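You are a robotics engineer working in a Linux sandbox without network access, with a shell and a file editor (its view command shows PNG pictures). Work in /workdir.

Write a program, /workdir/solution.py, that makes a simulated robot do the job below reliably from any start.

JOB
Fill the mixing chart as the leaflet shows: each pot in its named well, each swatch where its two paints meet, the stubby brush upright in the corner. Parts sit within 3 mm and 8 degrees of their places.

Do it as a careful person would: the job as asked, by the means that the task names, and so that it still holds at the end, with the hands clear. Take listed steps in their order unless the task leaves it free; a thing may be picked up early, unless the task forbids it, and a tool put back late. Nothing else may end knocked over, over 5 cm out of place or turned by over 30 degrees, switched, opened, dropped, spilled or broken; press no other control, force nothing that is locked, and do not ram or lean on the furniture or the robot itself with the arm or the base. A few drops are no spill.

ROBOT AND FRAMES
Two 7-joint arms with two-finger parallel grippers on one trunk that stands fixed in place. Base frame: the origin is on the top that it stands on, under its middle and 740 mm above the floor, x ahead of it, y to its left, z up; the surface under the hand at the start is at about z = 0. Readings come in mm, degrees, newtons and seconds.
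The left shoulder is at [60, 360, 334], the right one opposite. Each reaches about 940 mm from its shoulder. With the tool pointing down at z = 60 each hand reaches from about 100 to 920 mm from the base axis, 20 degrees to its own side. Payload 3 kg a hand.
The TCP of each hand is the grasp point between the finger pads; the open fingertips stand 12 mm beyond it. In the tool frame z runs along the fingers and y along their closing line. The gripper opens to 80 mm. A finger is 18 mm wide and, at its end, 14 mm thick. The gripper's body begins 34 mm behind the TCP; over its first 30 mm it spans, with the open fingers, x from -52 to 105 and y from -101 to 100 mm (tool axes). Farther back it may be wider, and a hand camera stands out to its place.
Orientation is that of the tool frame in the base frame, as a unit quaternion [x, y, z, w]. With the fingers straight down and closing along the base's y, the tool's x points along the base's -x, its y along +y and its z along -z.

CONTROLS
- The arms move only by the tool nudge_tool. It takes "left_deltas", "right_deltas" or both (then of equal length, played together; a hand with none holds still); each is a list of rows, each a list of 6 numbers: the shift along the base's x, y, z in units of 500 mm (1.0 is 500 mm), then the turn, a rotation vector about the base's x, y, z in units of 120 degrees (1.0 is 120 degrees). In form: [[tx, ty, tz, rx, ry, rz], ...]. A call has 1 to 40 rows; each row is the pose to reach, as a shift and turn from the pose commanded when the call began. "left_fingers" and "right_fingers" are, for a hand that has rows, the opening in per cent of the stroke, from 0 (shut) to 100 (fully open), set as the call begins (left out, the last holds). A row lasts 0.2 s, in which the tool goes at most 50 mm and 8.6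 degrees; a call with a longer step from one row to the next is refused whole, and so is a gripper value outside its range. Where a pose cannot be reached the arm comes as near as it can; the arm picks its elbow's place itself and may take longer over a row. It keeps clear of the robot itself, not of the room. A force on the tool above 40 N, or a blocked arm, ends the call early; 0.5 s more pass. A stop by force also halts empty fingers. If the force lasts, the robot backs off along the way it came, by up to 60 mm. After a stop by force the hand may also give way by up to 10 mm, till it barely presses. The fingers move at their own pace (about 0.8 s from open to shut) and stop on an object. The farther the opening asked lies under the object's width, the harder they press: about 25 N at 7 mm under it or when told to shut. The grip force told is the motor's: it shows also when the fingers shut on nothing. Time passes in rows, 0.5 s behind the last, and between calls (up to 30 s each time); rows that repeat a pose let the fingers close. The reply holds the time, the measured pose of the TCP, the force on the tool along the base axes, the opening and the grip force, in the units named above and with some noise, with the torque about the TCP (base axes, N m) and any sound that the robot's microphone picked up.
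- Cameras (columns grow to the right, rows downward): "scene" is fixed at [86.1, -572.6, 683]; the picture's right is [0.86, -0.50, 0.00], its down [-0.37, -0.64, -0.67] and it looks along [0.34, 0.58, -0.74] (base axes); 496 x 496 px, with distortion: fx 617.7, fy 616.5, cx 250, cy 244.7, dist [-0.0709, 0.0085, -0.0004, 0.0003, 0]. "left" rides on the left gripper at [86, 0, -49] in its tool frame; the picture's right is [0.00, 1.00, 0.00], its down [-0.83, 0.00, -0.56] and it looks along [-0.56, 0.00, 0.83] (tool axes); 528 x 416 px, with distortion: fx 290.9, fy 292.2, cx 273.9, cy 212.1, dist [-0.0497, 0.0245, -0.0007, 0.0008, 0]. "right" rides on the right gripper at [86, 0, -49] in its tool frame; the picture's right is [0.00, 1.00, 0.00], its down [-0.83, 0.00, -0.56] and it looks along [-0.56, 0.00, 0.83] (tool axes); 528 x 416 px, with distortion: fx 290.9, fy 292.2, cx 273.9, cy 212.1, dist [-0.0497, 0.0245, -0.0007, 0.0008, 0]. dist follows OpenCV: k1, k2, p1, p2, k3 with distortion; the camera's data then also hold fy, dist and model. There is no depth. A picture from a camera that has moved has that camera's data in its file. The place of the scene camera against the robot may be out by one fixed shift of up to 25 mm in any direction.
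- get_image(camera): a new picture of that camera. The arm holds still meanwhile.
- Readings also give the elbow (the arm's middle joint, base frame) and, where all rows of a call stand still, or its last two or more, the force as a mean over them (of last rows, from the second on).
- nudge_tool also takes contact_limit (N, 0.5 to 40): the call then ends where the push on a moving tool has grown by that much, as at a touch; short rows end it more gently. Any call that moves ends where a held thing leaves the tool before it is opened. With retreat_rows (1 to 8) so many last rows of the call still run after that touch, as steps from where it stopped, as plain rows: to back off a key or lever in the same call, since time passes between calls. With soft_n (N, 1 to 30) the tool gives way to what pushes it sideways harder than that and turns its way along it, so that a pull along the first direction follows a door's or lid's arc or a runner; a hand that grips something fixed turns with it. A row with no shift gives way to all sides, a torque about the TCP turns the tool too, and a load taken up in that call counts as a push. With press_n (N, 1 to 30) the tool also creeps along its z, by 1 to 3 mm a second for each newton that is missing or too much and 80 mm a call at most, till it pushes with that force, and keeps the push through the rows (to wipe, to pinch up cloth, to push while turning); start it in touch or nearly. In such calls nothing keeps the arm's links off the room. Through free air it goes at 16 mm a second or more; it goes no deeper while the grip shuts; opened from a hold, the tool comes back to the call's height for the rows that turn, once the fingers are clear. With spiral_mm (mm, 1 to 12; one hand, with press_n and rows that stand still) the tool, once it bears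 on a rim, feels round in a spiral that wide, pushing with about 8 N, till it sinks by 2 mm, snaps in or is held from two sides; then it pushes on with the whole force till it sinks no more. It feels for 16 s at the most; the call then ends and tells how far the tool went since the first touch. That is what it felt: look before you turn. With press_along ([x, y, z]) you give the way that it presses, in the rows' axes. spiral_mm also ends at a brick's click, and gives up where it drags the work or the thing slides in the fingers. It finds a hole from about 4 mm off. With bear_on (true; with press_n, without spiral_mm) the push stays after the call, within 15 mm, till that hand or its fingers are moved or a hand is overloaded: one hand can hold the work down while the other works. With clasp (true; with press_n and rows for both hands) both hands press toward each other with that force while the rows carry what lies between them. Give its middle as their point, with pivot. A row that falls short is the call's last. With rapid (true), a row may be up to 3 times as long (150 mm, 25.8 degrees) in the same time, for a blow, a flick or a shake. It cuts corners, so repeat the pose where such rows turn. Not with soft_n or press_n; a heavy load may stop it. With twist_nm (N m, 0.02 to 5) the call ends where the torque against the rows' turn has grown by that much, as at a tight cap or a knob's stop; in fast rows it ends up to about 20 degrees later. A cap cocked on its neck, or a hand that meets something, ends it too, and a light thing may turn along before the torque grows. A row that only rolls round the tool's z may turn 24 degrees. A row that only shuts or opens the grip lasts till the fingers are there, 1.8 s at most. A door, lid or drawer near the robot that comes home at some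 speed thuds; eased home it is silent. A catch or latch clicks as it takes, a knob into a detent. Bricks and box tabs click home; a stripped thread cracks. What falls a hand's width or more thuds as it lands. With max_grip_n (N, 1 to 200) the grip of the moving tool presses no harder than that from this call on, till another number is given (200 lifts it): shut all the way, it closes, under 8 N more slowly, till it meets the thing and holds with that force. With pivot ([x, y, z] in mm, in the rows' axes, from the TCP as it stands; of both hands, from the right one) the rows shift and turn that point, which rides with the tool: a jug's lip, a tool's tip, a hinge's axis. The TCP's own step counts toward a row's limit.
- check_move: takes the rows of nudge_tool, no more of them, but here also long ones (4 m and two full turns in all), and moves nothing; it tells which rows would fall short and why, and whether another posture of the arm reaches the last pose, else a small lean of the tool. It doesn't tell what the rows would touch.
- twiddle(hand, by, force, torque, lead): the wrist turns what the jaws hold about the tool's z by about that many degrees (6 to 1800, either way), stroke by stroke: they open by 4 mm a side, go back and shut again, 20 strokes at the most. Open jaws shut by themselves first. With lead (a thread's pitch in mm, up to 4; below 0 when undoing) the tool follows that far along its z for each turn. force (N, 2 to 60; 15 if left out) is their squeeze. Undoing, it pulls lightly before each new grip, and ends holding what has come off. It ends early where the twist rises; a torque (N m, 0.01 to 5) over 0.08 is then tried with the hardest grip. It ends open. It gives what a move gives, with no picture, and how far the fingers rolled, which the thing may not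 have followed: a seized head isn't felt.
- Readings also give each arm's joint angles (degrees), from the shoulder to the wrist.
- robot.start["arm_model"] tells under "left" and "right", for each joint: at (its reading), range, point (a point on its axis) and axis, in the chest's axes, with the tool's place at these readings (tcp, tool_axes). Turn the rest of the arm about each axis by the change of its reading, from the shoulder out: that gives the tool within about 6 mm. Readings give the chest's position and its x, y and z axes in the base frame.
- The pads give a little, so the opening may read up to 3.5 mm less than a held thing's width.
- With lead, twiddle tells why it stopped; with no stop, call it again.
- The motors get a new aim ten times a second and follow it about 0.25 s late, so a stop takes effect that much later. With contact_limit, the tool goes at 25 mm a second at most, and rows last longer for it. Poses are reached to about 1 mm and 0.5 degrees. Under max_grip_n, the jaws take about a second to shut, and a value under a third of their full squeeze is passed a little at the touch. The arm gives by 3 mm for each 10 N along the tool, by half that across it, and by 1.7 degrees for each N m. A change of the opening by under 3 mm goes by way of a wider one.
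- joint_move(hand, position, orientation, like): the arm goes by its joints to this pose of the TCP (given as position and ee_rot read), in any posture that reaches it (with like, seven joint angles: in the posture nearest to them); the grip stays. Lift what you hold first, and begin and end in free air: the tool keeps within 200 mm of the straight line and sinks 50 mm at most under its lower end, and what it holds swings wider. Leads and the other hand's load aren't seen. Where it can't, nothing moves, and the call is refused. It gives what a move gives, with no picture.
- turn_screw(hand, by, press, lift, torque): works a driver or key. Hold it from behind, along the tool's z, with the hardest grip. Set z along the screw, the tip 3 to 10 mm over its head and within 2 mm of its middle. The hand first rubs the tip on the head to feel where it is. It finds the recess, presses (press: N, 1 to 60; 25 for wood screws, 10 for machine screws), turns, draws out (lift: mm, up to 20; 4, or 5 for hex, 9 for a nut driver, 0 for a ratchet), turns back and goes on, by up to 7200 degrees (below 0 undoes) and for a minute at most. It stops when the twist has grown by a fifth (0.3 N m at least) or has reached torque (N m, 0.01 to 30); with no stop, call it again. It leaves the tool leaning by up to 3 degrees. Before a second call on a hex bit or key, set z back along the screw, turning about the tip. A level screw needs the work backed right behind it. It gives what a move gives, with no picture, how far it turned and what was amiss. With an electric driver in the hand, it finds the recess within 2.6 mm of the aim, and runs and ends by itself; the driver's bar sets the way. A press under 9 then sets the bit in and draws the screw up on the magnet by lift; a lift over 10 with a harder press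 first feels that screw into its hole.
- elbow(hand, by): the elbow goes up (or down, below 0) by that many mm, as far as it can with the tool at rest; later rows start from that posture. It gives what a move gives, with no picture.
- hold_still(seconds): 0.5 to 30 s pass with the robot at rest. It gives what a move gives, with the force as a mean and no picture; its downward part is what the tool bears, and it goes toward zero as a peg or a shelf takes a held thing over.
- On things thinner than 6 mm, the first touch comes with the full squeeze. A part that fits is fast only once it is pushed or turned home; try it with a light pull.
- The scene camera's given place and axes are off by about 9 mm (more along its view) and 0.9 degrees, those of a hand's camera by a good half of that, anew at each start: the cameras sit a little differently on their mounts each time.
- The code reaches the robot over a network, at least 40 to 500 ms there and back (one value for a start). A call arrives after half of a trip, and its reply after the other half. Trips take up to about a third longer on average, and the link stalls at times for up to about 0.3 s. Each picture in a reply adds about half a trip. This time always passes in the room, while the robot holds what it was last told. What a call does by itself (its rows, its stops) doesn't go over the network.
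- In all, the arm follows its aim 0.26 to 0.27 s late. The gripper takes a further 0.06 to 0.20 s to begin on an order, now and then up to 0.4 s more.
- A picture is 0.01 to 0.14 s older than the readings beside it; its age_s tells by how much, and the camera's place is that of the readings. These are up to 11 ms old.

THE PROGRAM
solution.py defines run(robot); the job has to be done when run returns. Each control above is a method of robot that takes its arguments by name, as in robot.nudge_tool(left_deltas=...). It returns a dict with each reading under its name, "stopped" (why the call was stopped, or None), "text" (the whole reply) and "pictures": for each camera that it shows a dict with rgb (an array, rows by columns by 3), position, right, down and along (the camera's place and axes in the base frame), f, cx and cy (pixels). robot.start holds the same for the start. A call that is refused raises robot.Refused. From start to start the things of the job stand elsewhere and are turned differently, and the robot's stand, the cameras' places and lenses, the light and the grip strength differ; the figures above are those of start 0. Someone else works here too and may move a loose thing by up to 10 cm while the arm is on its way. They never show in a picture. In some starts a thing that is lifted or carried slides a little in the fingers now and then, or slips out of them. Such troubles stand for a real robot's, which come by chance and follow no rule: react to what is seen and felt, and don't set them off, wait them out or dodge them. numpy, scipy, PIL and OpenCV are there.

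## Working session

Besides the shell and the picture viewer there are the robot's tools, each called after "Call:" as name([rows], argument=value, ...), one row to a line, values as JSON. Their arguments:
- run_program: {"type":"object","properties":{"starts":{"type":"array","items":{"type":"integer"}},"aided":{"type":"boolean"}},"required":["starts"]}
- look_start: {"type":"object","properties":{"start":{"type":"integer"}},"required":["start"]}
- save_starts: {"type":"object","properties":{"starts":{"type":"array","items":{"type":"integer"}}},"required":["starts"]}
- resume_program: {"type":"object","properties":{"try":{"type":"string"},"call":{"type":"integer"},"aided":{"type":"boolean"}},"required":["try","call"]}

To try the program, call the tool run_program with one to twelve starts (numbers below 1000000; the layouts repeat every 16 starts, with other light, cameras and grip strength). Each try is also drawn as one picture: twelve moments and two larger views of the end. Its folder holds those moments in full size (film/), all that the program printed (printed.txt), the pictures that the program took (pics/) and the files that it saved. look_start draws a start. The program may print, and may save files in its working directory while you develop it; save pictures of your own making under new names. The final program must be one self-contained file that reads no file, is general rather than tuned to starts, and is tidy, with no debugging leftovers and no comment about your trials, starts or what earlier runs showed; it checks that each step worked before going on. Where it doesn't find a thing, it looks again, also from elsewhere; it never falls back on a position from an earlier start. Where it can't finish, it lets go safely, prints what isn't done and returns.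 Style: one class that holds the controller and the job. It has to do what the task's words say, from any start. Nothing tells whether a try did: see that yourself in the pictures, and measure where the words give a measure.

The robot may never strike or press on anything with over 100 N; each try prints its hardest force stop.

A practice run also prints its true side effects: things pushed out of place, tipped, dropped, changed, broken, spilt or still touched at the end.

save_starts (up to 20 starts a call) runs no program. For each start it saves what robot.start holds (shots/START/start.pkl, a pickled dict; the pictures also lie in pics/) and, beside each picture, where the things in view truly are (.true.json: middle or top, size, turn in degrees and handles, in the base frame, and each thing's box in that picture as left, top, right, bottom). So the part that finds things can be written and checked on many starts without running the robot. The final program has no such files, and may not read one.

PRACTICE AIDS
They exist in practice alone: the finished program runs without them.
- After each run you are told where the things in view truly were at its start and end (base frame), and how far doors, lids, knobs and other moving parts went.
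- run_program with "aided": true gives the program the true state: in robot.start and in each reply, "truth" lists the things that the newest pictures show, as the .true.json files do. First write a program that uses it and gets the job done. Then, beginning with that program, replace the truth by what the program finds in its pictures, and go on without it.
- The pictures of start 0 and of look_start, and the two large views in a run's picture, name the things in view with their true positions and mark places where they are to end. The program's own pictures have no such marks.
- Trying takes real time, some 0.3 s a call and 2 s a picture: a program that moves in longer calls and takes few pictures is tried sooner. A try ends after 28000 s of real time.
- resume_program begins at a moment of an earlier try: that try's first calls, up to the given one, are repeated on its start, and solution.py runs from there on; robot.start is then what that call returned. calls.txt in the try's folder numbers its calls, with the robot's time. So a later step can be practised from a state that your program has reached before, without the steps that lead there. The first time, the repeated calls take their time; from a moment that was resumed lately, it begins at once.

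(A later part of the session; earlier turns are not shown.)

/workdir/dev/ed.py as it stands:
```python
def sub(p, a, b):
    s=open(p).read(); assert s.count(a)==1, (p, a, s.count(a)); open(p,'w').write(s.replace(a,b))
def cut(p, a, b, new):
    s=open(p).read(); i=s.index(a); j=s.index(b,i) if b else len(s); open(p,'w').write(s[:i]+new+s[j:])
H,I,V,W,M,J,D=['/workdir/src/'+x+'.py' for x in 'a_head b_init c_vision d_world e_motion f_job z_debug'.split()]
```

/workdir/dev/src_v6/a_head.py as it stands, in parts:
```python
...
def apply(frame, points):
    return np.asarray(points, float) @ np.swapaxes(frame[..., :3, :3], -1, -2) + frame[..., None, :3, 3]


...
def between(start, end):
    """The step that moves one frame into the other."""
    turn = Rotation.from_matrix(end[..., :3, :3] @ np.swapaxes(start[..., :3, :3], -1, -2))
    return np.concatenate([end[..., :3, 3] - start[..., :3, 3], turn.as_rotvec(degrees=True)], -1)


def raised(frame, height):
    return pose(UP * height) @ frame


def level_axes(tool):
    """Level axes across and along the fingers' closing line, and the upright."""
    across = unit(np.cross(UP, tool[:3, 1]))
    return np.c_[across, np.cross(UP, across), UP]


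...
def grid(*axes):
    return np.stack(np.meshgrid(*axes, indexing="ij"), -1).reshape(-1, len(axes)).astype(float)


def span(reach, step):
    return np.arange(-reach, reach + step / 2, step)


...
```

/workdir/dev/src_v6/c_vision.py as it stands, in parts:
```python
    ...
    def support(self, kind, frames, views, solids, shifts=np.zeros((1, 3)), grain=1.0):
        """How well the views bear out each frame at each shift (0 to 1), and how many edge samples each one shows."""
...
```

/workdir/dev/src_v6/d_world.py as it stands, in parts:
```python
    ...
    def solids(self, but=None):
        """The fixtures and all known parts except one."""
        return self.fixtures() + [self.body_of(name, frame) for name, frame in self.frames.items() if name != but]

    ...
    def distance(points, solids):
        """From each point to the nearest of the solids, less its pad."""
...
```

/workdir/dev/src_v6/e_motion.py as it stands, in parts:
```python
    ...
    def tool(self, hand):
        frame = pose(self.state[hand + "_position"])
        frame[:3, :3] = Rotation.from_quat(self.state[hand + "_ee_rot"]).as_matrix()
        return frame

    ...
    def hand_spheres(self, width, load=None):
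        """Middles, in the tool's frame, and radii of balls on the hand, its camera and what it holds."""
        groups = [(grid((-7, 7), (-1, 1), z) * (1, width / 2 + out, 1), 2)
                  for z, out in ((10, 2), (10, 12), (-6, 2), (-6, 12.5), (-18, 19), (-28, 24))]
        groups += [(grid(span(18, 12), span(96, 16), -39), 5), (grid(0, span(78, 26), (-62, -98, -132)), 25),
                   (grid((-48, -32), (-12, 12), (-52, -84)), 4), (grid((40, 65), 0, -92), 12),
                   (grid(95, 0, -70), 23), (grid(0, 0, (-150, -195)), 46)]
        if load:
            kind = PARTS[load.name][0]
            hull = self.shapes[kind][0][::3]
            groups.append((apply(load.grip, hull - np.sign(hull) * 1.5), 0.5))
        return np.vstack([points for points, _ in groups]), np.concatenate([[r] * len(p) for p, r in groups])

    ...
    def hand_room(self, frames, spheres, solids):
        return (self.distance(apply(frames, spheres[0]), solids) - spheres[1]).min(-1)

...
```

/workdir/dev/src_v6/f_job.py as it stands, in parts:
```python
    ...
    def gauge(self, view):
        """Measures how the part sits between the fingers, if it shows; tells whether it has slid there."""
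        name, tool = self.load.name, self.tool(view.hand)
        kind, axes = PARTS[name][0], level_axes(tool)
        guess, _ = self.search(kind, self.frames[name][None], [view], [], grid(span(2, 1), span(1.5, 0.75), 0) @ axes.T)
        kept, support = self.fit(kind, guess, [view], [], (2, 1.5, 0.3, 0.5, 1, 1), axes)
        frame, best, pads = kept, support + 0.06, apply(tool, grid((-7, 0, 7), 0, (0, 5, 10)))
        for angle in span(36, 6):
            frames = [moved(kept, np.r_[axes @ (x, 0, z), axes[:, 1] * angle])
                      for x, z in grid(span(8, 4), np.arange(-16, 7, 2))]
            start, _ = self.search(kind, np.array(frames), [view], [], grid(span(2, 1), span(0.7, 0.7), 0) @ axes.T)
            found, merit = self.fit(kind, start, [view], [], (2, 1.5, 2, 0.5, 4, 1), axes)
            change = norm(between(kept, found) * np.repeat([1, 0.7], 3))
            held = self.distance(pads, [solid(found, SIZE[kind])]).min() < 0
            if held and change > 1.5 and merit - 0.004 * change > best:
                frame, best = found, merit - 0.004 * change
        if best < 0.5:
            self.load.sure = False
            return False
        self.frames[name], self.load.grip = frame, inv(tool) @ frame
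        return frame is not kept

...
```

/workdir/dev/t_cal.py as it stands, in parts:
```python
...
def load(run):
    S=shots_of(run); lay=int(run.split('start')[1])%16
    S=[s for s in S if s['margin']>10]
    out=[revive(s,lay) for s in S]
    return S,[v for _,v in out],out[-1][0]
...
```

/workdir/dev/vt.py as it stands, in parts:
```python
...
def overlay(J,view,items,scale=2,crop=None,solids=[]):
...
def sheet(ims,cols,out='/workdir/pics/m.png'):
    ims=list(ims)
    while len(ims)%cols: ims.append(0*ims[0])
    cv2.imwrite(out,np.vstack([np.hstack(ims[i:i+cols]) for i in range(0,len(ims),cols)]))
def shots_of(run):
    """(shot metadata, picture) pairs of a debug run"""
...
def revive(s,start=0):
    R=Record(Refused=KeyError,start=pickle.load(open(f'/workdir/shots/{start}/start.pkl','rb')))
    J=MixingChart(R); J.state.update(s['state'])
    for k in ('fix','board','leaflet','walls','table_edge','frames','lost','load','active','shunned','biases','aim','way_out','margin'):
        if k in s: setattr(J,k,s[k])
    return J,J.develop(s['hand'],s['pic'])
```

View /workdir/pics/m.png

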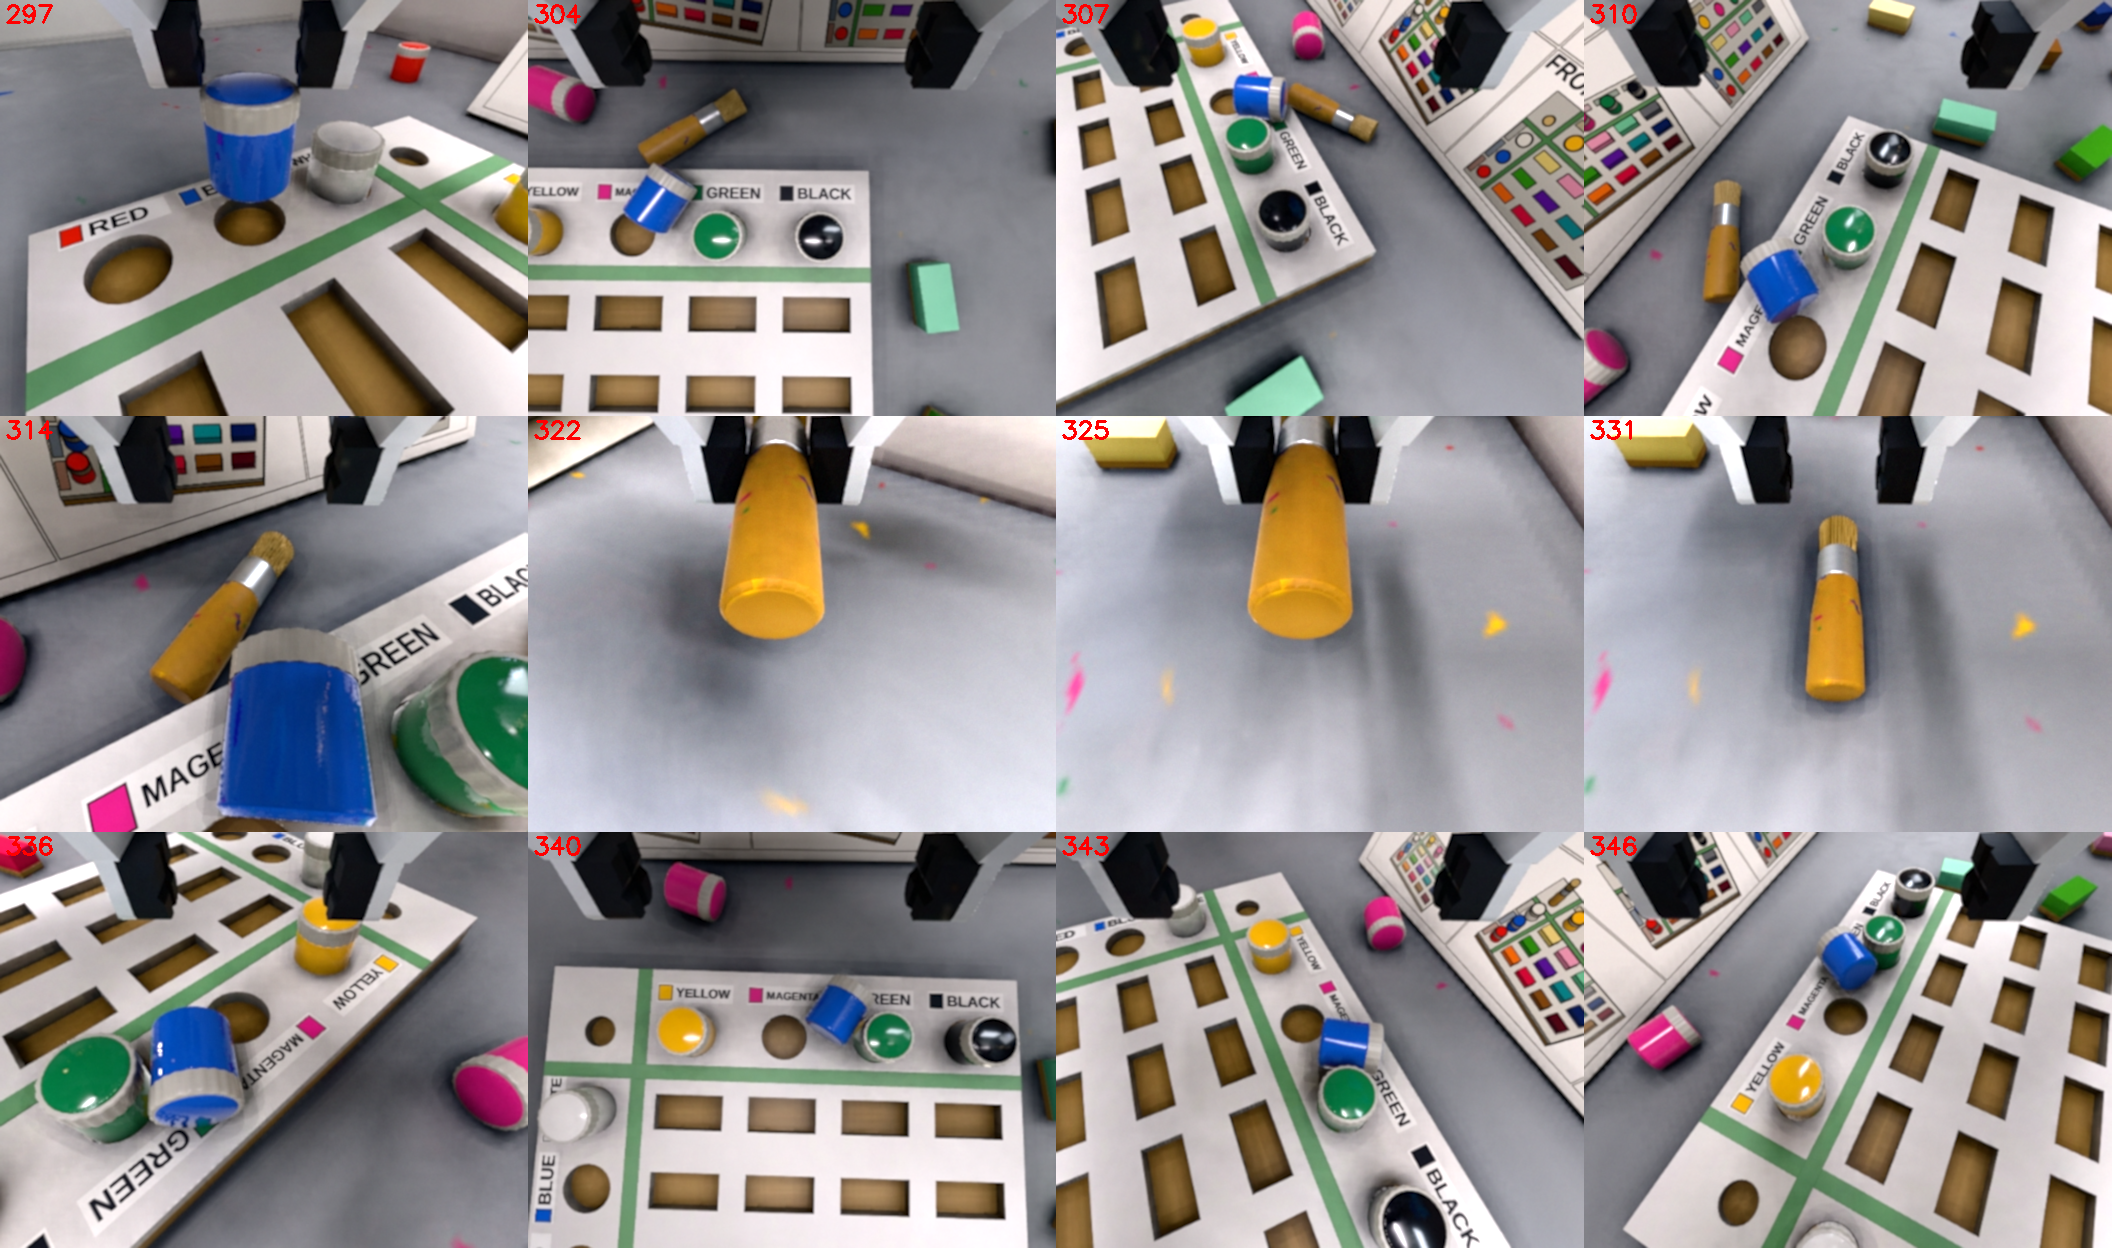

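```bash
cd /workdir; grep -h -E "GAUGE.*(SLID|UNSURE)" runs/01[5-9]_*/log.txt runs/02*/log.txt | sed 's/.*GAUGE //; s/swatch//' | awk '{printf "%s | ", $0; if (NR%2==0) print ""}' | cut -c1-170; echo; grep -H "INSERT.*False" runs/01[5-9]_*/log.txt runs/02*/log.txt | sed 's/runs.//; s/.log.txt//' | cut -c1-150; awk '$1>=389 && $1<=396 || $1>=413 && $1<=418 || $1>=434 && $1<=439' runs/022_start133/log.txt | cut -c1-200
```

```text
white pot SLID [ -0.4   0.2 -12.7  -0.1  -1.2  -0. ] 0.66 | cream  SLID [-0.7  0.6 -2.3  0.1  2.2  0.1] 0.89 | 
teal  SLID [-1.6 -0.9 -2.8  0.1  0.1  0.2] 0.79 | grey  SLID [-0.8  1.  -2.7  0.  -1.2  0.8] 0.77 | 
maroon  SLID [-0.2  0.7 -2.2  0.1  0.4  0.7] 0.76 | pale pink  SLID [-4.9  1.7  3.4 -0.2 30.9  0.2] 0.60 | 
maroon  SLID [ -1.9   0.1 -16.1   0.   -2.5   0.1] 0.77 | navy  SLID [-2.4 -0.7 -1.7  0.1  2.3 -0.2] 0.82 | 
maroon  SLID [ 1.8  0.6 -1.9 -0.   1.2 -0.1] 0.86 | orange  SLID [-1.6 -0.2 -4.4  0.  -3.   0.5] 0.79 | 
brown  SLID [-0.1  0.7 -2.3 -0.   1.5 -0.2] 0.80 | brush SLID [-2.1 -0.3  2.6  0.   1.2 -0. ] 0.61 | 
leaf green  SLID [-1.4  0.5 -2.9  0.  -0.7 -0.1] 0.84 | cream  SLID [-0.3 -0.4 -3.1  0.  -0.9  0.2] 0.87 | 
black pot SLID [-2.7  0.1 -4.8 -0.  -2.  -0. ] 0.67 | pale pink  SLID [ 1.4 -0.4 -2.6  0.1 -5.9  0. ] 0.78 | 
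mint  SLID [ 0.2 -0.1 -1.1 -0.  -1.1  0.1] 0.77 | crimson  SLID [-0.4 -0.4 -4.6  0.   3.4 -0.1] 0.82 | 
red pot SLID [  2.5   0.2   2.1  -0.  -14.7  -0.1] 0.70 | grey  SLID [ 2.1  0.4 -8.   0.  -4.9 -0.2] 0.76 | 
leaf green  UNSURE [-0.8 -0.2  0.   0.1  1.4  0.2] 0.88 | brush SLID [-7.4  1.6 -3.2  0.6 12.  -0.3] 0.65 | 
orange  SLID [-0.8 -1.  -2.7  0.1 -0.4 -0.1] 0.77 | brush SLID [-3.4 -0.4 -0.8  0.1 13.2  0.3] 0.74 | 
blue pot SLID [-0.5  0.   3.6 -0.  -6.8 -0. ] 0.90 | cream  SLID [-4.2  0.1 -2.  -0.   0.4 -0.7] 0.61 | 
mint  SLID [ 0.3  0.2 -2.8 -0.  -0.8 -0.1] 0.76 | navy  SLID [-0.5 -0.2 -1.8 -0.1  0.1  0.3] 0.80 | 
brush UNSURE [ 0.  0.  0.  0.  0. -0.] 0.16 | brush SLID [ -0.6  -0.2 -10.2  -0.   -6.7  -0. ] 0.69 | 
brush UNSURE [-0.  -0.1 -0.   0.   0.   0. ] 0.73 | leaf green  SLID [-0.4 -1.5 -2.7  0.   0.6  0.1] 0.76 | 
navy  SLID [ 0.7  0.8 -1.9  0.1  0.1 -0.1] 0.80 | black pot SLID [ -2.2   0.6   4.5  -0.  -12.1   0.1] 0.68 | 
blue pot SLID [-0.7  1.1  0.7  0.  -2.9  0.1] 0.73 | leaf green  SLID [-0.6 -0.5 -2.4  0.  -0.3  0. ] 0.79 | 
leaf green  SLID [-1.1  0.  -2.3  0.   1.7 -0. ] 0.83 | crimson  SLID [-1.9 -0.  -3.   0.   1.5  0.3] 0.82 | 
teal  SLID [-0.2  0.6 -3.1 -0.   0.2 -0. ] 0.75 | cream  SLID [-1.3  0.8 -3.   0.   1.2 -0. ] 0.86 | 
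magenta pot SLID [-0.8 -0.4 -0.7 -0.1 -2.7 -0.1] 0.69 | black pot SLID [-0.9  1.2 -0.2 -0.   0.3  0. ] 0.81 | 
violet  SLID [-0.7  0.4 -4.9 -0.  -0.3 -0.5] 0.75 | crimson  SLID [-0.1  0.4 -3.9  0.   5.4  0.4] 0.81 | 
magenta pot SLID [-3.1  0.9 -2.6  0.  -1.2  0. ] 0.73 | green pot SLID [-5.4  1.2 -5.6  0.2 -3.3  0. ] 0.77 | 
pale pink  SLID [-1.9  1.  -2.  -0.1  1.  -0.4] 0.81 | grey  SLID [-4.3  0.8 -3.3 -0.1  1.8  0. ] 0.77 | 
grey  UNSURE [ 1.5  0.6  0.2 -0.  -0.8  0.2] 0.76 | grey  SLID [-4.3  0.5 -3.3  0.1  1.6  0.3] 0.79 | 
grey  UNSURE [ 2.1  0.4  0.2 -0.  -0.6 -0. ] 0.78 | grey  SLID [-3.9  1.1 -2.7  0.1  1.7 -0.2] 0.80 | 
grey  UNSURE [ 1.9  0.3  0.1  0.  -0.5  0.4] 0.78 | grey  SLID [-3.   1.1 -2.   0.1  1.7 -0.2] 0.79 | 
grey  UNSURE [ 1.9  0.3 -0.   0.  -0.6  0.2] 0.77 | grey  SLID [-3.8  0.9 -2.7 -0.1  0.9 -0.7] 0.79 | 
leaf green  SLID [-0.2  0.9 -3.1 -0.1  0.3 -0.5] 0.86 | teal  SLID [ 0.1  0.3 -3.5  0.   0.4  0.1] 0.79 | 
white pot SLID [ 0.5  2.2  1.2  0.  -3.8  0. ] 0.79 | white pot SLID [-1.5 -0.3 -3.   0.6 -1.   0. ] 0.84 | 
cream  SLID [-0.1  0.2  3.2  0.  -0.8 -0. ] 0.80 | cream  SLID [ 1.5  1.3  3.2 -0.2 -0.5 -0.2] 0.88 | 
cream  SLID [ 1.4  1.1  3.  -0.1 -0.4  0.3] 0.87 | cream  SLID [ 1.6  1.4  2.9 -0.1 -0.1  0.2] 0.88 | 
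cream  SLID [ 1.8  0.4  3.4  0.1 -1.2  0.4] 0.90 | cream  SLID [ 1.7  1.5  3.4  0.1 -0.7  0.1] 0.87 | 
cream  SLID [ 1.3  1.3  3.1 -0.  -0.2 -0. ] 0.87 | cream  SLID [ 1.7  1.5  3.  -0.1 -0.8 -0. ] 0.87 | 
cream  SLID [ 1.5  1.1  3.4 -0.   0.   0. ] 0.88 | cream  SLID [ 1.4  1.   3.  -0.  -0.9  0.1] 0.90 | 
cream  SLID [ 1.9  1.3  3.8  0.2 -0.2  0.1] 0.84 | cream  SLID [ 1.3  1.3  3.2 -0.1 -0.5 -0.2] 0.87 | 
cream  SLID [ 2.1  1.1  3.3  0.1 -0.6  0.1] 0.88 | cream  SLID [ 1.7  1.4  3.4  0.1 -0.4 -0. ] 0.86 | 
pale pink  SLID [ 1.6  1.5  3.2 -0.2 -0.  -0.3] 0.85 | pale pink  SLID [ 2.   1.5  3.3 -0.1 -0.3 -0.3] 0.88 | 
pale pink  SLID [ 2.3  1.3  3.4 -0.2 -0.6 -0.2] 0.87 | pale pink  SLID [ 2.6  1.6  3.  -0.1 -0.6 -0.6] 0.88 | 
pale pink  SLID [ 1.8  0.6  3.3 -0.2 -1.2 -0.1] 0.89 | pale pink  SLID [ 1.8  1.2  3.4 -0.1 -0.1  0.1] 0.87 | 
pale pink  SLID [ 1.9  1.6  3.6 -0.1 -0.2 -0.1] 0.87 | crimson  SLID [ 3.8 -0.   4.4 -0.2  0.8 -0.1] 0.74 | 
crimson  SLID [ 1.9  0.   3.8 -0.  -0.4  0.3] 0.84 | crimson  SLID [ 1.9 -0.1  3.5  0.  -0.5  0.2] 0.84 | 
crimson  SLID [ 2.1  0.   3.4 -0.1 -0.2 -0.3] 0.84 | crimson  SLID [0.9 0.3 3.1 0.  0.3 0. ] 0.82 | 
crimson  SLID [ 2.4  0.2  3.6  0.1 -0.2  0.6] 0.82 | crimson  SLID [ 1.8  0.3  3.   0.1 -0.2  0.2] 0.83 | 
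crimson  SLID [ 1.8 -0.2  3.7  0.  -0.6  0.1] 0.82 | crimson  SLID [ 1.4  0.4  3.5  0.  -0.3  0.2] 0.83 | 
crimson  SLID [ 2.1  0.   3.6  0.1 -0.2 -0.1] 0.85 | crimson  SLID [ 2.6 -0.   3.5 -0.2  0.1 -0.2] 0.83 | 
crimson  SLID [ 1.7 -0.   3.5 -0.  -0.   0. ] 0.84 | crimson  SLID [ 2.3  0.2  3.5 -0.   0.2  0.1] 0.84 | 
crimson  SLID [ 1.4  0.1  3.5  0.1 -0.4  0.2] 0.85 | cream  SLID [ 0.5  2.4  3.2 -0.1  0.6  0. ] 0.84 | 
cream  SLID [0.8 2.3 3.  0.1 0.6 0.3] 0.84 | cream  SLID [-0.   2.3  4.   0.   0.9 -0.5] 0.80 | 
cream  SLID [ 1.3  2.3  4.1 -0.   2.  -0.1] 0.83 | cream  SLID [-0.2  2.4  3.2  0.2  1.   0.6] 0.82 | 
cream  SLID [ 0.3  2.   3.7 -0.   0.7  0.1] 0.83 | cream  SLID [ 0.6  2.3  3.8 -0.  -0.6  0.5] 0.82 | 
cream  SLID [ 0.1  2.6  3.3  0.   1.1 -0.1] 0.80 | cream  SLID [ 0.3  2.3  3.3 -0.   1.1  0.2] 0.82 | 
cream  SLID [-0.3  2.5  2.7  0.   0.9  0.5] 0.81 | leaf green  SLID [-1.5  0.1 -2.7  0.   0.1 -0. ] 0.74 | 
crimson  SLID [-1.4 -0.1 -2.6  0.   4.1 -0. ] 0.83 | white pot SLID [-2.6 -0.5 -0.8  0.2 -2.2 -0. ] 0.66 | 
yellow pot SLID [ 0.7  1.4  3.2 -0.   0.   0.2] 0.76 | yellow pot SLID [3.7 0.2 1.7 0.  0.  0.2] 0.75 | 
yellow pot SLID [-7.2 -0.1 -0.9  0.   0.9  0. ] 0.72 | black pot SLID [-3.8  0.   3.4 -0.   6.  -0. ] 0.61 | 
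green pot SLID [-5.4  1.3  3.   0.  -6.  -0.2] 0.78 | maroon  SLID [-0.2  1.6  3.7  0.  -4.4  0.3] 0.79 | 
pale pink  SLID [-0.1  0.5 -3.7  0.1  1.   0.1] 0.80 | orange  SLID [ 0.2 -0.3 -8.4 -0.   0.3  0.1] 0.84 | 
grey  SLID [-0.7  1.  -2.   0.  -0.2 -0. ] 0.78 | navy  SLID [-0.4 -0.9 -2.2  0.   1.  -0. ] 0.78 | 
orange  SLID [-1.8 -0.1 -3.6  0.   2.9  0.3] 0.87 | orange  SLID [-1.4 -0.5 -2.   0.   0.1 -0.1] 0.90 | 
brush SLID [-6.9  0.7  1.6  0.4 23.8 -0.7] 0.64 | orange  SLID [-0.7 -0.6 -2.6  0.   0.   0.2] 0.77 | 
brown  SLID [-0.3 -0.5 -1.8  0.1 -0.6  0. ] 0.82 | pale pink  SLID [ 0.   1.  -5.2  0.  -6.5 -0.2] 0.77 | 
maroon  SLID [-0.5  0.  -8.   0.1  5.5  0.4] 0.82 | crimson  SLID [-0.6 -0.3 -2.2  0.1  3.5  0.2] 0.83 | 
cream  SLID [-3.7 -1.2 -2.3 -0.1  0.5  0.5] 0.73 | crimson  SLID [-3.6  0.7 -4.1 -0.1 -3.6  0.9] 0.80 | 
mint  SLID [ 0.3 -0.1 -7.9  0.   0.3  0.1] 0.67 | mint  UNSURE [-0.5  0.8 -0.   0.   0.   0.1] 0.59 | 
yellow pot SLID [  0.2  -0.1 -11.9   0.1  -0.3   0. ] 0.70 | blue pot SLID [ 4.2 -0.1  5.8  0.1  0.  -0. ] 0.53 | 
brush SLID [-5.1  0.5  1.4  0.   2.7 -0.6] 0.84 | mint  SLID [-1.6 -0.7 -4.3 -0.1  0.  -1.3] 0.78 | 
grey  SLID [ 0.2  0.4 -2.2  0.  -0.4 -0.1] 0.79 | brush SLID [ 0.9  0.2 -3.  -0.1 -1.  -0. ] 0.72 | 
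teal  SLID [ 0.2  0.3 -2.8 -0.   0.5  0. ] 0.77 | violet  SLID [-0.5  0.9 -3.2 -0.1 -0.7  0. ] 0.78 | 
navy  SLID [-0.5  0.8 -2.5  0.1 -0.8 -0.2] 0.70 | 

015_start16: 309  585.5  1295 INSERT white pot right False 2 [ 0.11  0.06 12.92] [368.9 294.4  52.9] y60 t-1
015_start26: 441  898.8  2163 INSERT pale pink swatch right False 4 [-2.55 -0.34  7.72] [368.6 173.3  47.8] y90 t-27
016_start47: 443  940.2  1833 INSERT crimson swatch left False 4 [-0.26 -0.47  3.56] [268.5 121.5  42.4] y90 t-29
017_start108: 378  684.9  1252 INSERT grey swatch left False 2 [-1.97 -0.44 -2.4 ] [369.7 -53.9  37.9] y-90 t2
017_start108: 413  753.1  1340 INSERT grey swatch left False 4 [8.28 3.36 5.14] [365.7 -44.8  42.9] y-88 t1
017_start108: 423  766.6  1358 INSERT grey swatch left False 3 [-2.26  0.09 -2.5 ] [369.3 -54.9  35.1] y-90 t1
017_start108: 457  818.1  1432 INSERT grey swatch left False 4 [-2.13 -0.09 -1.93] [369.5 -55.4  36.3] y-90 t1
017_start108: 485  863.6  1509 INSERT grey swatch left False 1 [-0.94 -0.3  -1.93] [369.7 -54.3  35.6] y-90 t2
022_start129: 196  413.2   990 INSERT blue pot left False 4 [ 1.15 -0.33  5.57] [318.3 295.4  44.3] y-12 t40
022_start131: 322  665.9  1411 INSERT mint swatch right False 3 [ 0.84  0.14 -1.15] [319.6   8.3  44.3] y90 t48
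022_start133: 100  226.2   665 INSERT yellow pot left False 4 [-0.35  0.86 11.48] [420.5 181.1  51.3] y-45 t0
022_start133: 293  638.5  1479 INSERT blue pot right False 0 [-0.74  0.47 17.11] [319.8 245.6  58. ] y60 t-15
022_start140: 427  789.7  1507 INSERT violet swatch left False 4 [-0.03  0.94  6.71] [318.1  70.8  42.7] y-90 t-0
 389  909.5  2383   look right 72
 389  909.5  2383   track cream swatch loose ok [-0.   0.3 -0.   0.  -0.   0.3] sup 0.86
 389  909.5  2384 TRACK blue pot loose ok [ 1.84  1.9   0.   -0.   -0.    1.01] sup 0.79
 389  909.5  2427 PLAN blue pot [ 484. -105.   15.] [-1. -0. -0.] ('right', '[ 484.  -105.4   17.5] y116 t40', 46, 'layover', False)
 390  934.3  2436   jm right [ 484.3 -105.9   67.5] y116 t40 err 0.6 dq 1.0 [ 55.  27. -14. 128. -45.  48. -37.] w 36.8 arm [38.] 
 391  935.8  2437   fingers 46.0 45.7 0.0 F [0.2, 0.1, -0.7]
 393  936.9  2438   look right 73
 393  936.9  2439   track cream swatch loose ok [ 0.22  0.12 -0.    0.   -0.   -0.08] sup 0.89
 393  936.9  2439 TRACK blue pot loose ok [ 0.17  0.   -0.    0.    0.   -1.07] sup 0.71
 394  938.4  2439   sl [ 484.2 -105.4   67.5] err [ 0.21 -0.01  0.32  0.02  0.29  0.1 ]  F [1.0, 0.2, 0.6] dq 1.0 w 45.7 
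 395  941.3  2441   sl [ 484.2 -105.4   17.5] err [ 0.21  1.69  4.12  0.19 -0.12  0.09] 5 F [-0.4, -0.5, -0.7] dq 7.0 w 45.7 stopped in row 3 (
 395  941.3  2441 TROUBLE the fingers got no hold of the blue pot 
 396  942.3  2442   sl [ 484.2 -105.    67.5] err [-0.74  1.87  0.82 -0.04 -0.1   0.15]  F [0.0, 0.5, -0.3] dq 7.0 w 45.7 
 396  942.3  2442 SEEK blue pot
 413  998.3  2500   fingers 46.0 46.0 0.1 F [-0.4, 0.2, 0.1]
 415  999.4  2501   look left 77
 415  999.4  2502   track grey swatch loose ok [ 0.13 -1.4  -0.   -0.    0.   -0.94] sup 0.55
 415  999.4  2502   track cream swatch loose ok [ 0.46 -0.41 -0.    0.   -0.    0.01] sup 0.88
 415  999.4  2502 TRACK blue pot loose ok [ 0.38 -0.49 -0.    0.    0.   -0.29] sup 0.67
 416 1001.0  2503   sl [ 484.1 -106.3   67.5] err [-0.44  0.41 -0.18  0.14 -0.14 -0.11]  F [-0.2, -0.2, 0.2] dq 1.0 w 46.0 
 417 1003.9  2504   sl [ 484.1 -106.3   17.5] err [-1.14 -0.39  3.32  0.2  -0.05 -0.14] 5 F [0.3, -0.2, 1.5] dq 7.0 w 46.0 stopped in row 2 (
 417 1003.9  2504 TROUBLE the fingers got no hold of the blue pot 
 418 1005.0  2505   sl [ 483.9 -106.4   67.5] err [-3.35  0.7   0.22  0.09 -0.13 -0.08]  F [-0.8, 0.3, -0.4] dq 7.0 w 46.0 
 418 1005.0  2505 SEEK blue pot
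 434 1063.4  2622   fingers 40.0 39.8 0.1 F [1.1, -0.3, -0.3]
 436 1064.6  2623   look right 81
 436 1064.6  2624   track grey swatch loose ok [ 0.35  1.19 -0.    0.    0.    0.71] sup 0.59
 436 1064.6  2624   track cream swatch loose ok [ 0.36  0.31 -0.    0.   -0.    0.  ] sup 0.87
 436 1064.6  2624 TRACK blue pot loose ok [ 0.34  0.4  -0.   -0.   -0.   -0.15] sup 0.63
 437 1066.1  2624   sl [ 487.  -111.4   66.8] err [-0.06 -0.77  0.06  0.21  0.13  0.03]  F [0.3, 0.3, -0.1] dq 0.0 w 39.8 
 438 1068.5  2625   sl [ 487.  -111.4   16.8] err [-1.06 -0.77 14.86  0.28  0.15  0.21] 5 F [-0.6, 0.0, 0.5] dq 5.0 w 39.8 stopped in row 3 (
 438 1068.5  2625 TROUBLE the fingers got no hold of the blue pot 
 439 1069.5  2626   sl [ 486.7 -111.6   66.8] err [-0.29 -0.48  2.36  0.15  0.21  0.03]  F [0.3, 0.0, -0.2] dq 5.0 w 39.8 
 439 1069.5  2626 SEEK blue pot
```

View /workdir/runs/022_start133/film.png

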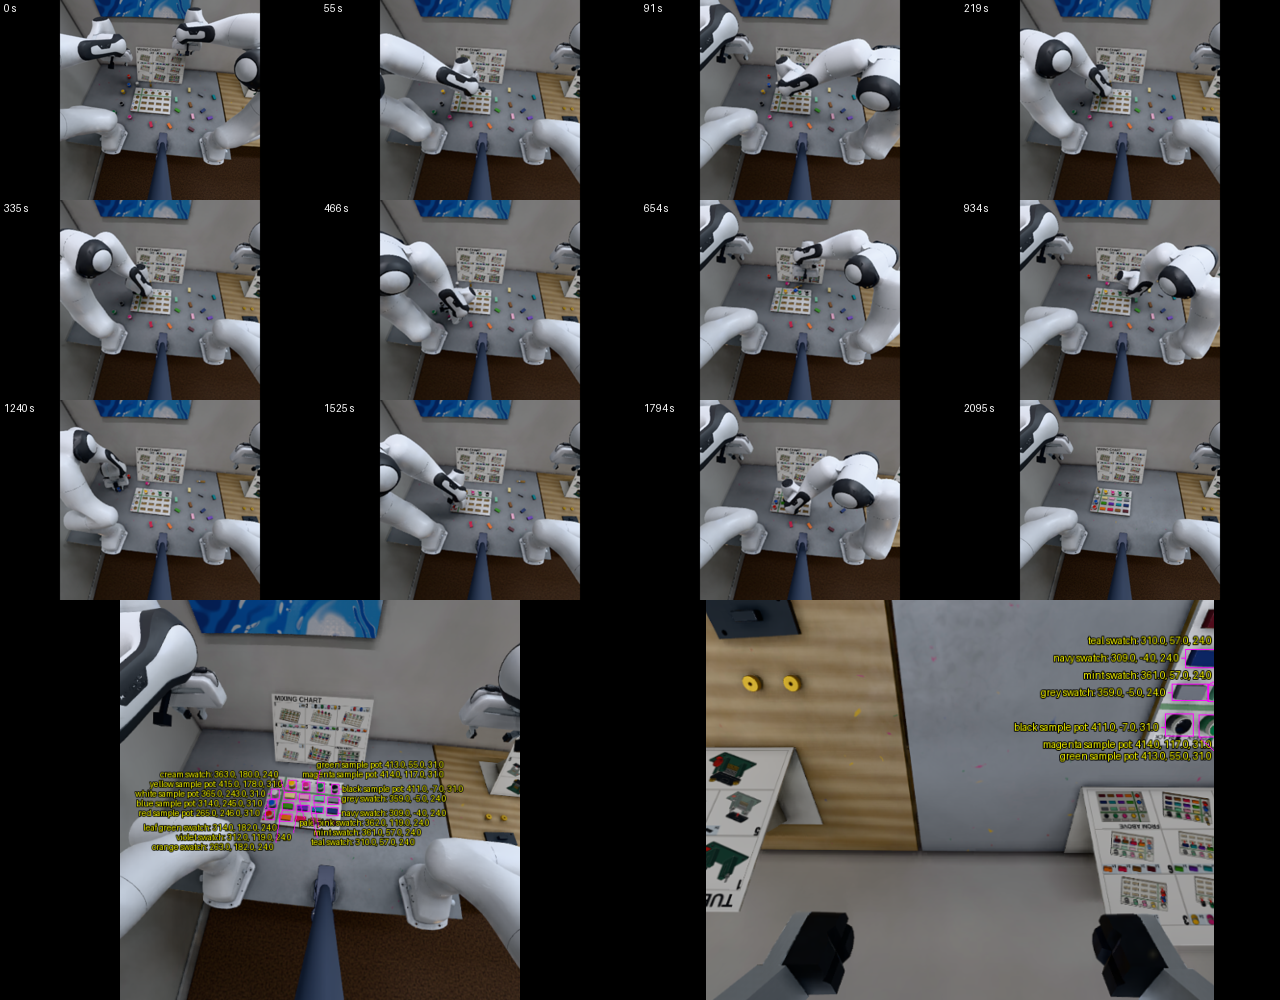

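```bash
cd /workdir; cat > /tmp/d.py <<'E'
exec(open('/workdir/dev/vt.py').read())
S=shots_of('022_start133'); ims=[]
for i,dz in ((73,4.1),(77,3.3),(81,14.9)):
    s=S[i]; J,v=revive(s,5); T=raised(J.tool(s['hand']),-50+dz); sp=J.hand_spheres(J.state[s['hand']+'_width'])
    names=['table','back','side','a','b','mast']+['base']*6+['leaflet','board']+list(J.frames)
    R=sorted((round(float(J.hand_room(T,sp,[b])+b.pad),1),n,sp[0][(J.distance(apply(T,sp[0]),[b])-sp[1]).argmin()]) for n,b in zip(names,J.solids()) if n!='base')
    print(i,R[:4], J.leaflet[:3,3])
    ims.append(overlay(J,v,[('pot',J.frames['blue pot']),('leaflet',J.leaflet)],1))
for i in (51,52):
    J,v=revive(S[i],5); ims.append(overlay(J,v,[('pot',J.frames['blue pot'])],1))
i=[k for k,s in enumerate(S) if s['n']<100][-1]
J,v=revive(S[i],5); ims.append(overlay(J,v,[('pot',J.frames['yellow pot'])],1))
sheet(ims,3)
E
python3 /tmp/d.py;  awk '$1>=86 && $1<=108' runs/022_start133/log.txt | cut -c1-200
```

```text
73 [(4.9, 'board', array([-48.,  12., -52.])), (7.6, 'table', array([-7.  , 34.85, 10.  ])), (7.9, 'blue pot', array([ 7.  , 24.85, 10.  ])), (12.6, 'black pot', array([-48.,  12., -84.]))] [553.89  72.2    6.13]
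77 [(3.6, 'board', array([-48.,  12., -52.])), (6.3, 'table', array([-7., 35., 10.])), (8.1, 'blue pot', array([  7., -25.,  10.])), (12.5, 'black pot', array([-48.,  12., -84.]))] [553.89  72.2    6.13]
81 [(3.0, 'board', array([-48.,  12., -52.])), (5.5, 'blue pot', array([-7. , 21.9, 10. ])), (12.3, 'leaflet', array([-18., -96., -39.])), (13.3, 'black pot', array([-48.,  12., -84.]))] [553.89  72.2    6.13]
  86  204.7   637   sl [411.2 386.3  26. ] err [-0.81  0.74  0.1  -0.01 -0.11  0.07] 5 F [-0.2, -0.1, 0.0] dq 12.0 w 46.5 
  87  206.2   639   fingers 0 29.5 23.9 F [-0.6, 0.2, -0.5]
  88  207.3   640   sl [411.  386.4  76. ] err [ 0.5   0.95 -0.9  -0.01 -0.09  0.16]  F [0.4, -0.8, -0.2] dq 12.0 w 29.5 
  89  209.6   643   jm left [420.5 181.5  89.9] y-45 t-0 err 0.9 dq 1.0 [ 25.   7.   1. 156.   0.  18. -19.] w 29.5 arm [55.] 
  91  210.8   645   look left 23
  91  210.8   647 GAUGE yellow pot ok [ 0.1 -0.1  0.4  0.1 -0.  -0. ] 0.75
  91  210.8   648 BOARD [ 0.32 -0.15 -0.01] 0.8 dz 0.12
  92  214.2   650   sl [420.9 182.   51.3] err [ 1.01  1.29  0.48 -0.25  0.16 -0.05] 6 F [0.5, -0.5, -0.4] dq 8.0 w 29.5 
  93  215.3   652   sl [420.9 182.   37.3] err [ 0.61  1.09 14.18 -0.25  0.16 -0.05] 3.5 F [0.0, 0.4, 0.5] dq 0.0 w 28.9 stopped in row 2 (
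  93  215.3   652   peck [ 0.33 -1.16 11.68] [ 0.28 -0.28  0.5 ]
  94  216.2   653   sl [420.9 181.7  51.3] err [ 0.61  0.24  0.18  0.26  0.2  -0.05] 6 F [-0.3, 0.2, 0.5] dq 1.0 w 28.9 
  95  217.3   654   sl [420.9 181.7  37.3] err [ 0.31  0.24 14.18  0.28 -0.06  0.06] 3.5 F [0.2, 0.3, 0.6] dq 0.0 w 28.9 stopped in row 2 (
  95  217.3   654   peck [-0.27 -0.18 11.68] [ 0.07 -0.35  0.6 ]
  96  218.2   655   sl [420.  182.5  51.3] err [ 0.29  0.16  0.18  0.28 -0.06  0.06] 6 F [0.1, 0.5, 0.1] dq 0.0 w 28.9 
  97  219.3   656   sl [420.  182.5  37.3] err [ 0.29  0.16 14.18  0.28 -0.06  0.06] 3.5 F [-0.8, 0.1, -0.2] dq 0.0 w 28.9 stopped in row 2 (
  97  219.3   656   peck [ 0.93 -0.11 11.68] [ 0.64  0.49 -0.2 ]
  98  220.2   658   sl [421.6 180.9  51.3] err [-0.3   0.35  0.08  0.28 -0.06  0.06] 6 F [-0.8, 0.5, 0.2] dq 0.0 w 28.9 
  99  221.2   659   sl [421.6 180.9  37.3] err [-0.3   0.35 14.08  0.28 -0.06  0.06] 3.5 F [-0.3, -0.4, 0.6] dq 0.0 w 28.9 stopped in row 2 (
  99  221.2   659   peck [-0.77  0.18 11.58] [-0.07  0.49  0.6 ]
 100  226.2   665 STOP nudge_tool stopped in row 2 (left hand): it sank and bears again, or is held from two sides; the commanded pose is now the measured one [0.3, 1.0, -0.4] [420.5 181.1  51.3] y-45
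 100  226.2   665 INSERT yellow pot left False 4 [-0.35  0.86 11.48] [420.5 181.1  51.3] y-45 t0
 101  227.3   666   sl [420.5 181.1  90.2] err [ 0.2  -0.9   1.14  0.    0.    0.  ]  F [0.6, -0.1, 0.3] dq 8.0 w 28.9 
 102  228.7   669   jm left [420.3 181.9  89.4] y-45 t-0 err 0.7 dq 0.0 [ 26.   7.   0. 156.  -0.  17. -18.] w 28.9 arm [55.] 
 104  229.9   671   look left 24
 104  229.9   674 GAUGE yellow pot SLID [  0.2  -0.1 -11.9   0.1  -0.3   0. ] 0.70
 105  232.1   678   jm left [420.5 182.1 101.5] y-45 t-0 err 0.5 dq 0.0 [ 26.   4.   0. 156.  -0.  19. -18.] w 29.3 arm [56.] 
 107  234.7   680   fingers 30.2 29.6 0.0 F [0.1, 0.3, 0.3]
 107  234.7   680 SLIP hold_still yellow pot [420.6 182.1 101.8] y-45 t-0 None
 107  234.7   680 TROUBLE the yellow pot slipped out of the fingers 
 107  234.7   680 SEEK yellow pot
 108  236.8   682   jm left [451.7 181.7 143.8] y-0 t29 err 0.3 dq 0.0 [ 20.  13.   1. 130.  11.  65.  14.] w 29.6 arm [52.] 
```

View /workdir/pics/m.png

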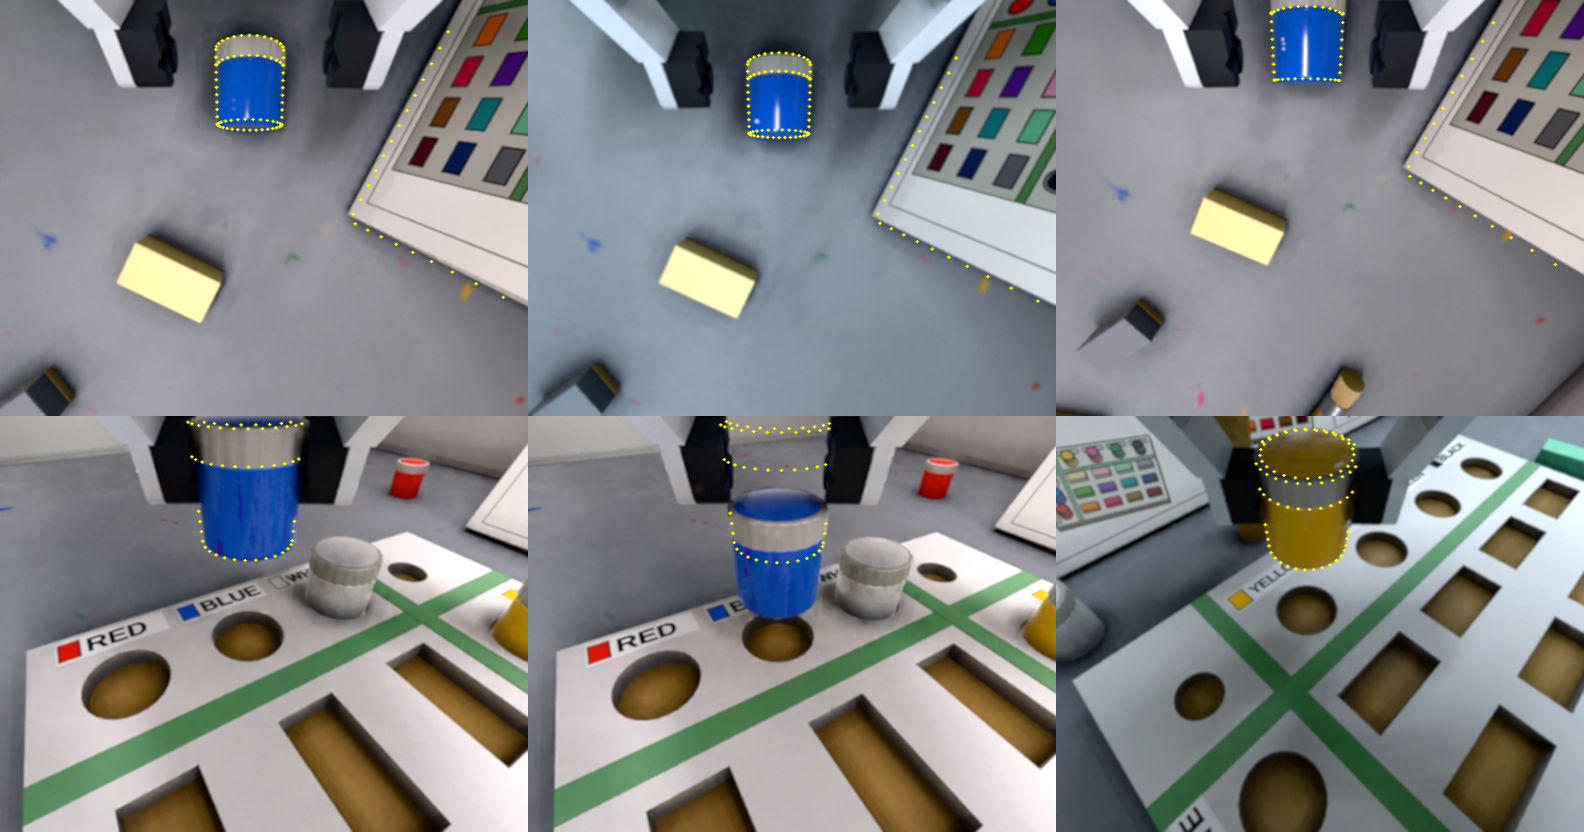

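```bash
cd /workdir; python3 - <<'E'
exec(open('/workdir/dev/ed.py').read())
sub(M,"(grid((-48, -32), (-12, 12), (-52, -84)), 4), (grid((40, 65), 0, -92), 12),","(grid((-47, -33), span(11, 11), span(16, 8) - 68), 5), (grid((40, 65), 0, -92), 12),")
sub(J,"np.arange(-16, 7, 2))]","np.arange(-22, 7, 2))]")
E
cat > /tmp/d.py <<'E'
exec(open('/workdir/dev/vt.py').read())
S=shots_of('022_start133'); ims=[]
for i,dz in ((73,4.1),(77,3.3),(81,14.9)):
    s=S[i]; J,v=revive(s,5); T=raised(J.tool(s['hand']),-50+dz); sp=J.hand_spheres(J.state[s['hand']+'_width'])
    names=['table','back','side','a','b','mast']+['base']*6+['leaflet','board']+list(J.frames)
    R=sorted((round(float(J.hand_room(T,sp,[b])+b.pad),1),n,sp[0][(J.distance(apply(T,sp[0]),[b])-sp[1]).argmin()]) for n,b in zip(names,J.solids()) if n!='base')
    print(i,R[:2], apply(inv(T),apply(J.board,[(160,114,0)])))
for i in (52,24):
    J,v=revive(S[i],5); name=J.load.name; old=J.frames[name]; r=J.gauge(v); A=np.kron(np.eye(2), level_axes(J.tool(v.hand)))
    print(r,between(old,J.frames[name])@A,J.support('pot',J.frames[name][None],[v],[]), J.load.grip[:3,3])
    ims.append(overlay(J,v,[('pot',J.frames[name])],1.5))
sheet(ims,2)
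E
python3 /tmp/d.py
```

```text
73 [(4.6, 'board', array([-47.,  11., -52.])), (7.6, 'table', array([-7.  , 34.85, 10.  ]))] [[-51.44  -0.51 -43.22]]
77 [(3.2, 'board', array([-47.,   0., -52.])), (6.3, 'table', array([-7., 35., 10.]))] [[-50.9   -0.5  -44.51]]
81 [(-1.7, 'board', array([-47.,   0., -52.])), (5.5, 'blue pot', array([-7. , 21.9, 10. ]))] [[-52.01  -0.16 -54.38]]
False [ 0.  0.  0.  0. -0. -0.] (array([[0.1]]), array([[52.]])) [ 2.34 -0.81  9.09]
True [  0.17  -0.07 -11.87   0.06  -0.35   0.  ] (array([[0.7]]), array([[85.]])) [-0.65  0.13 20.19]
```

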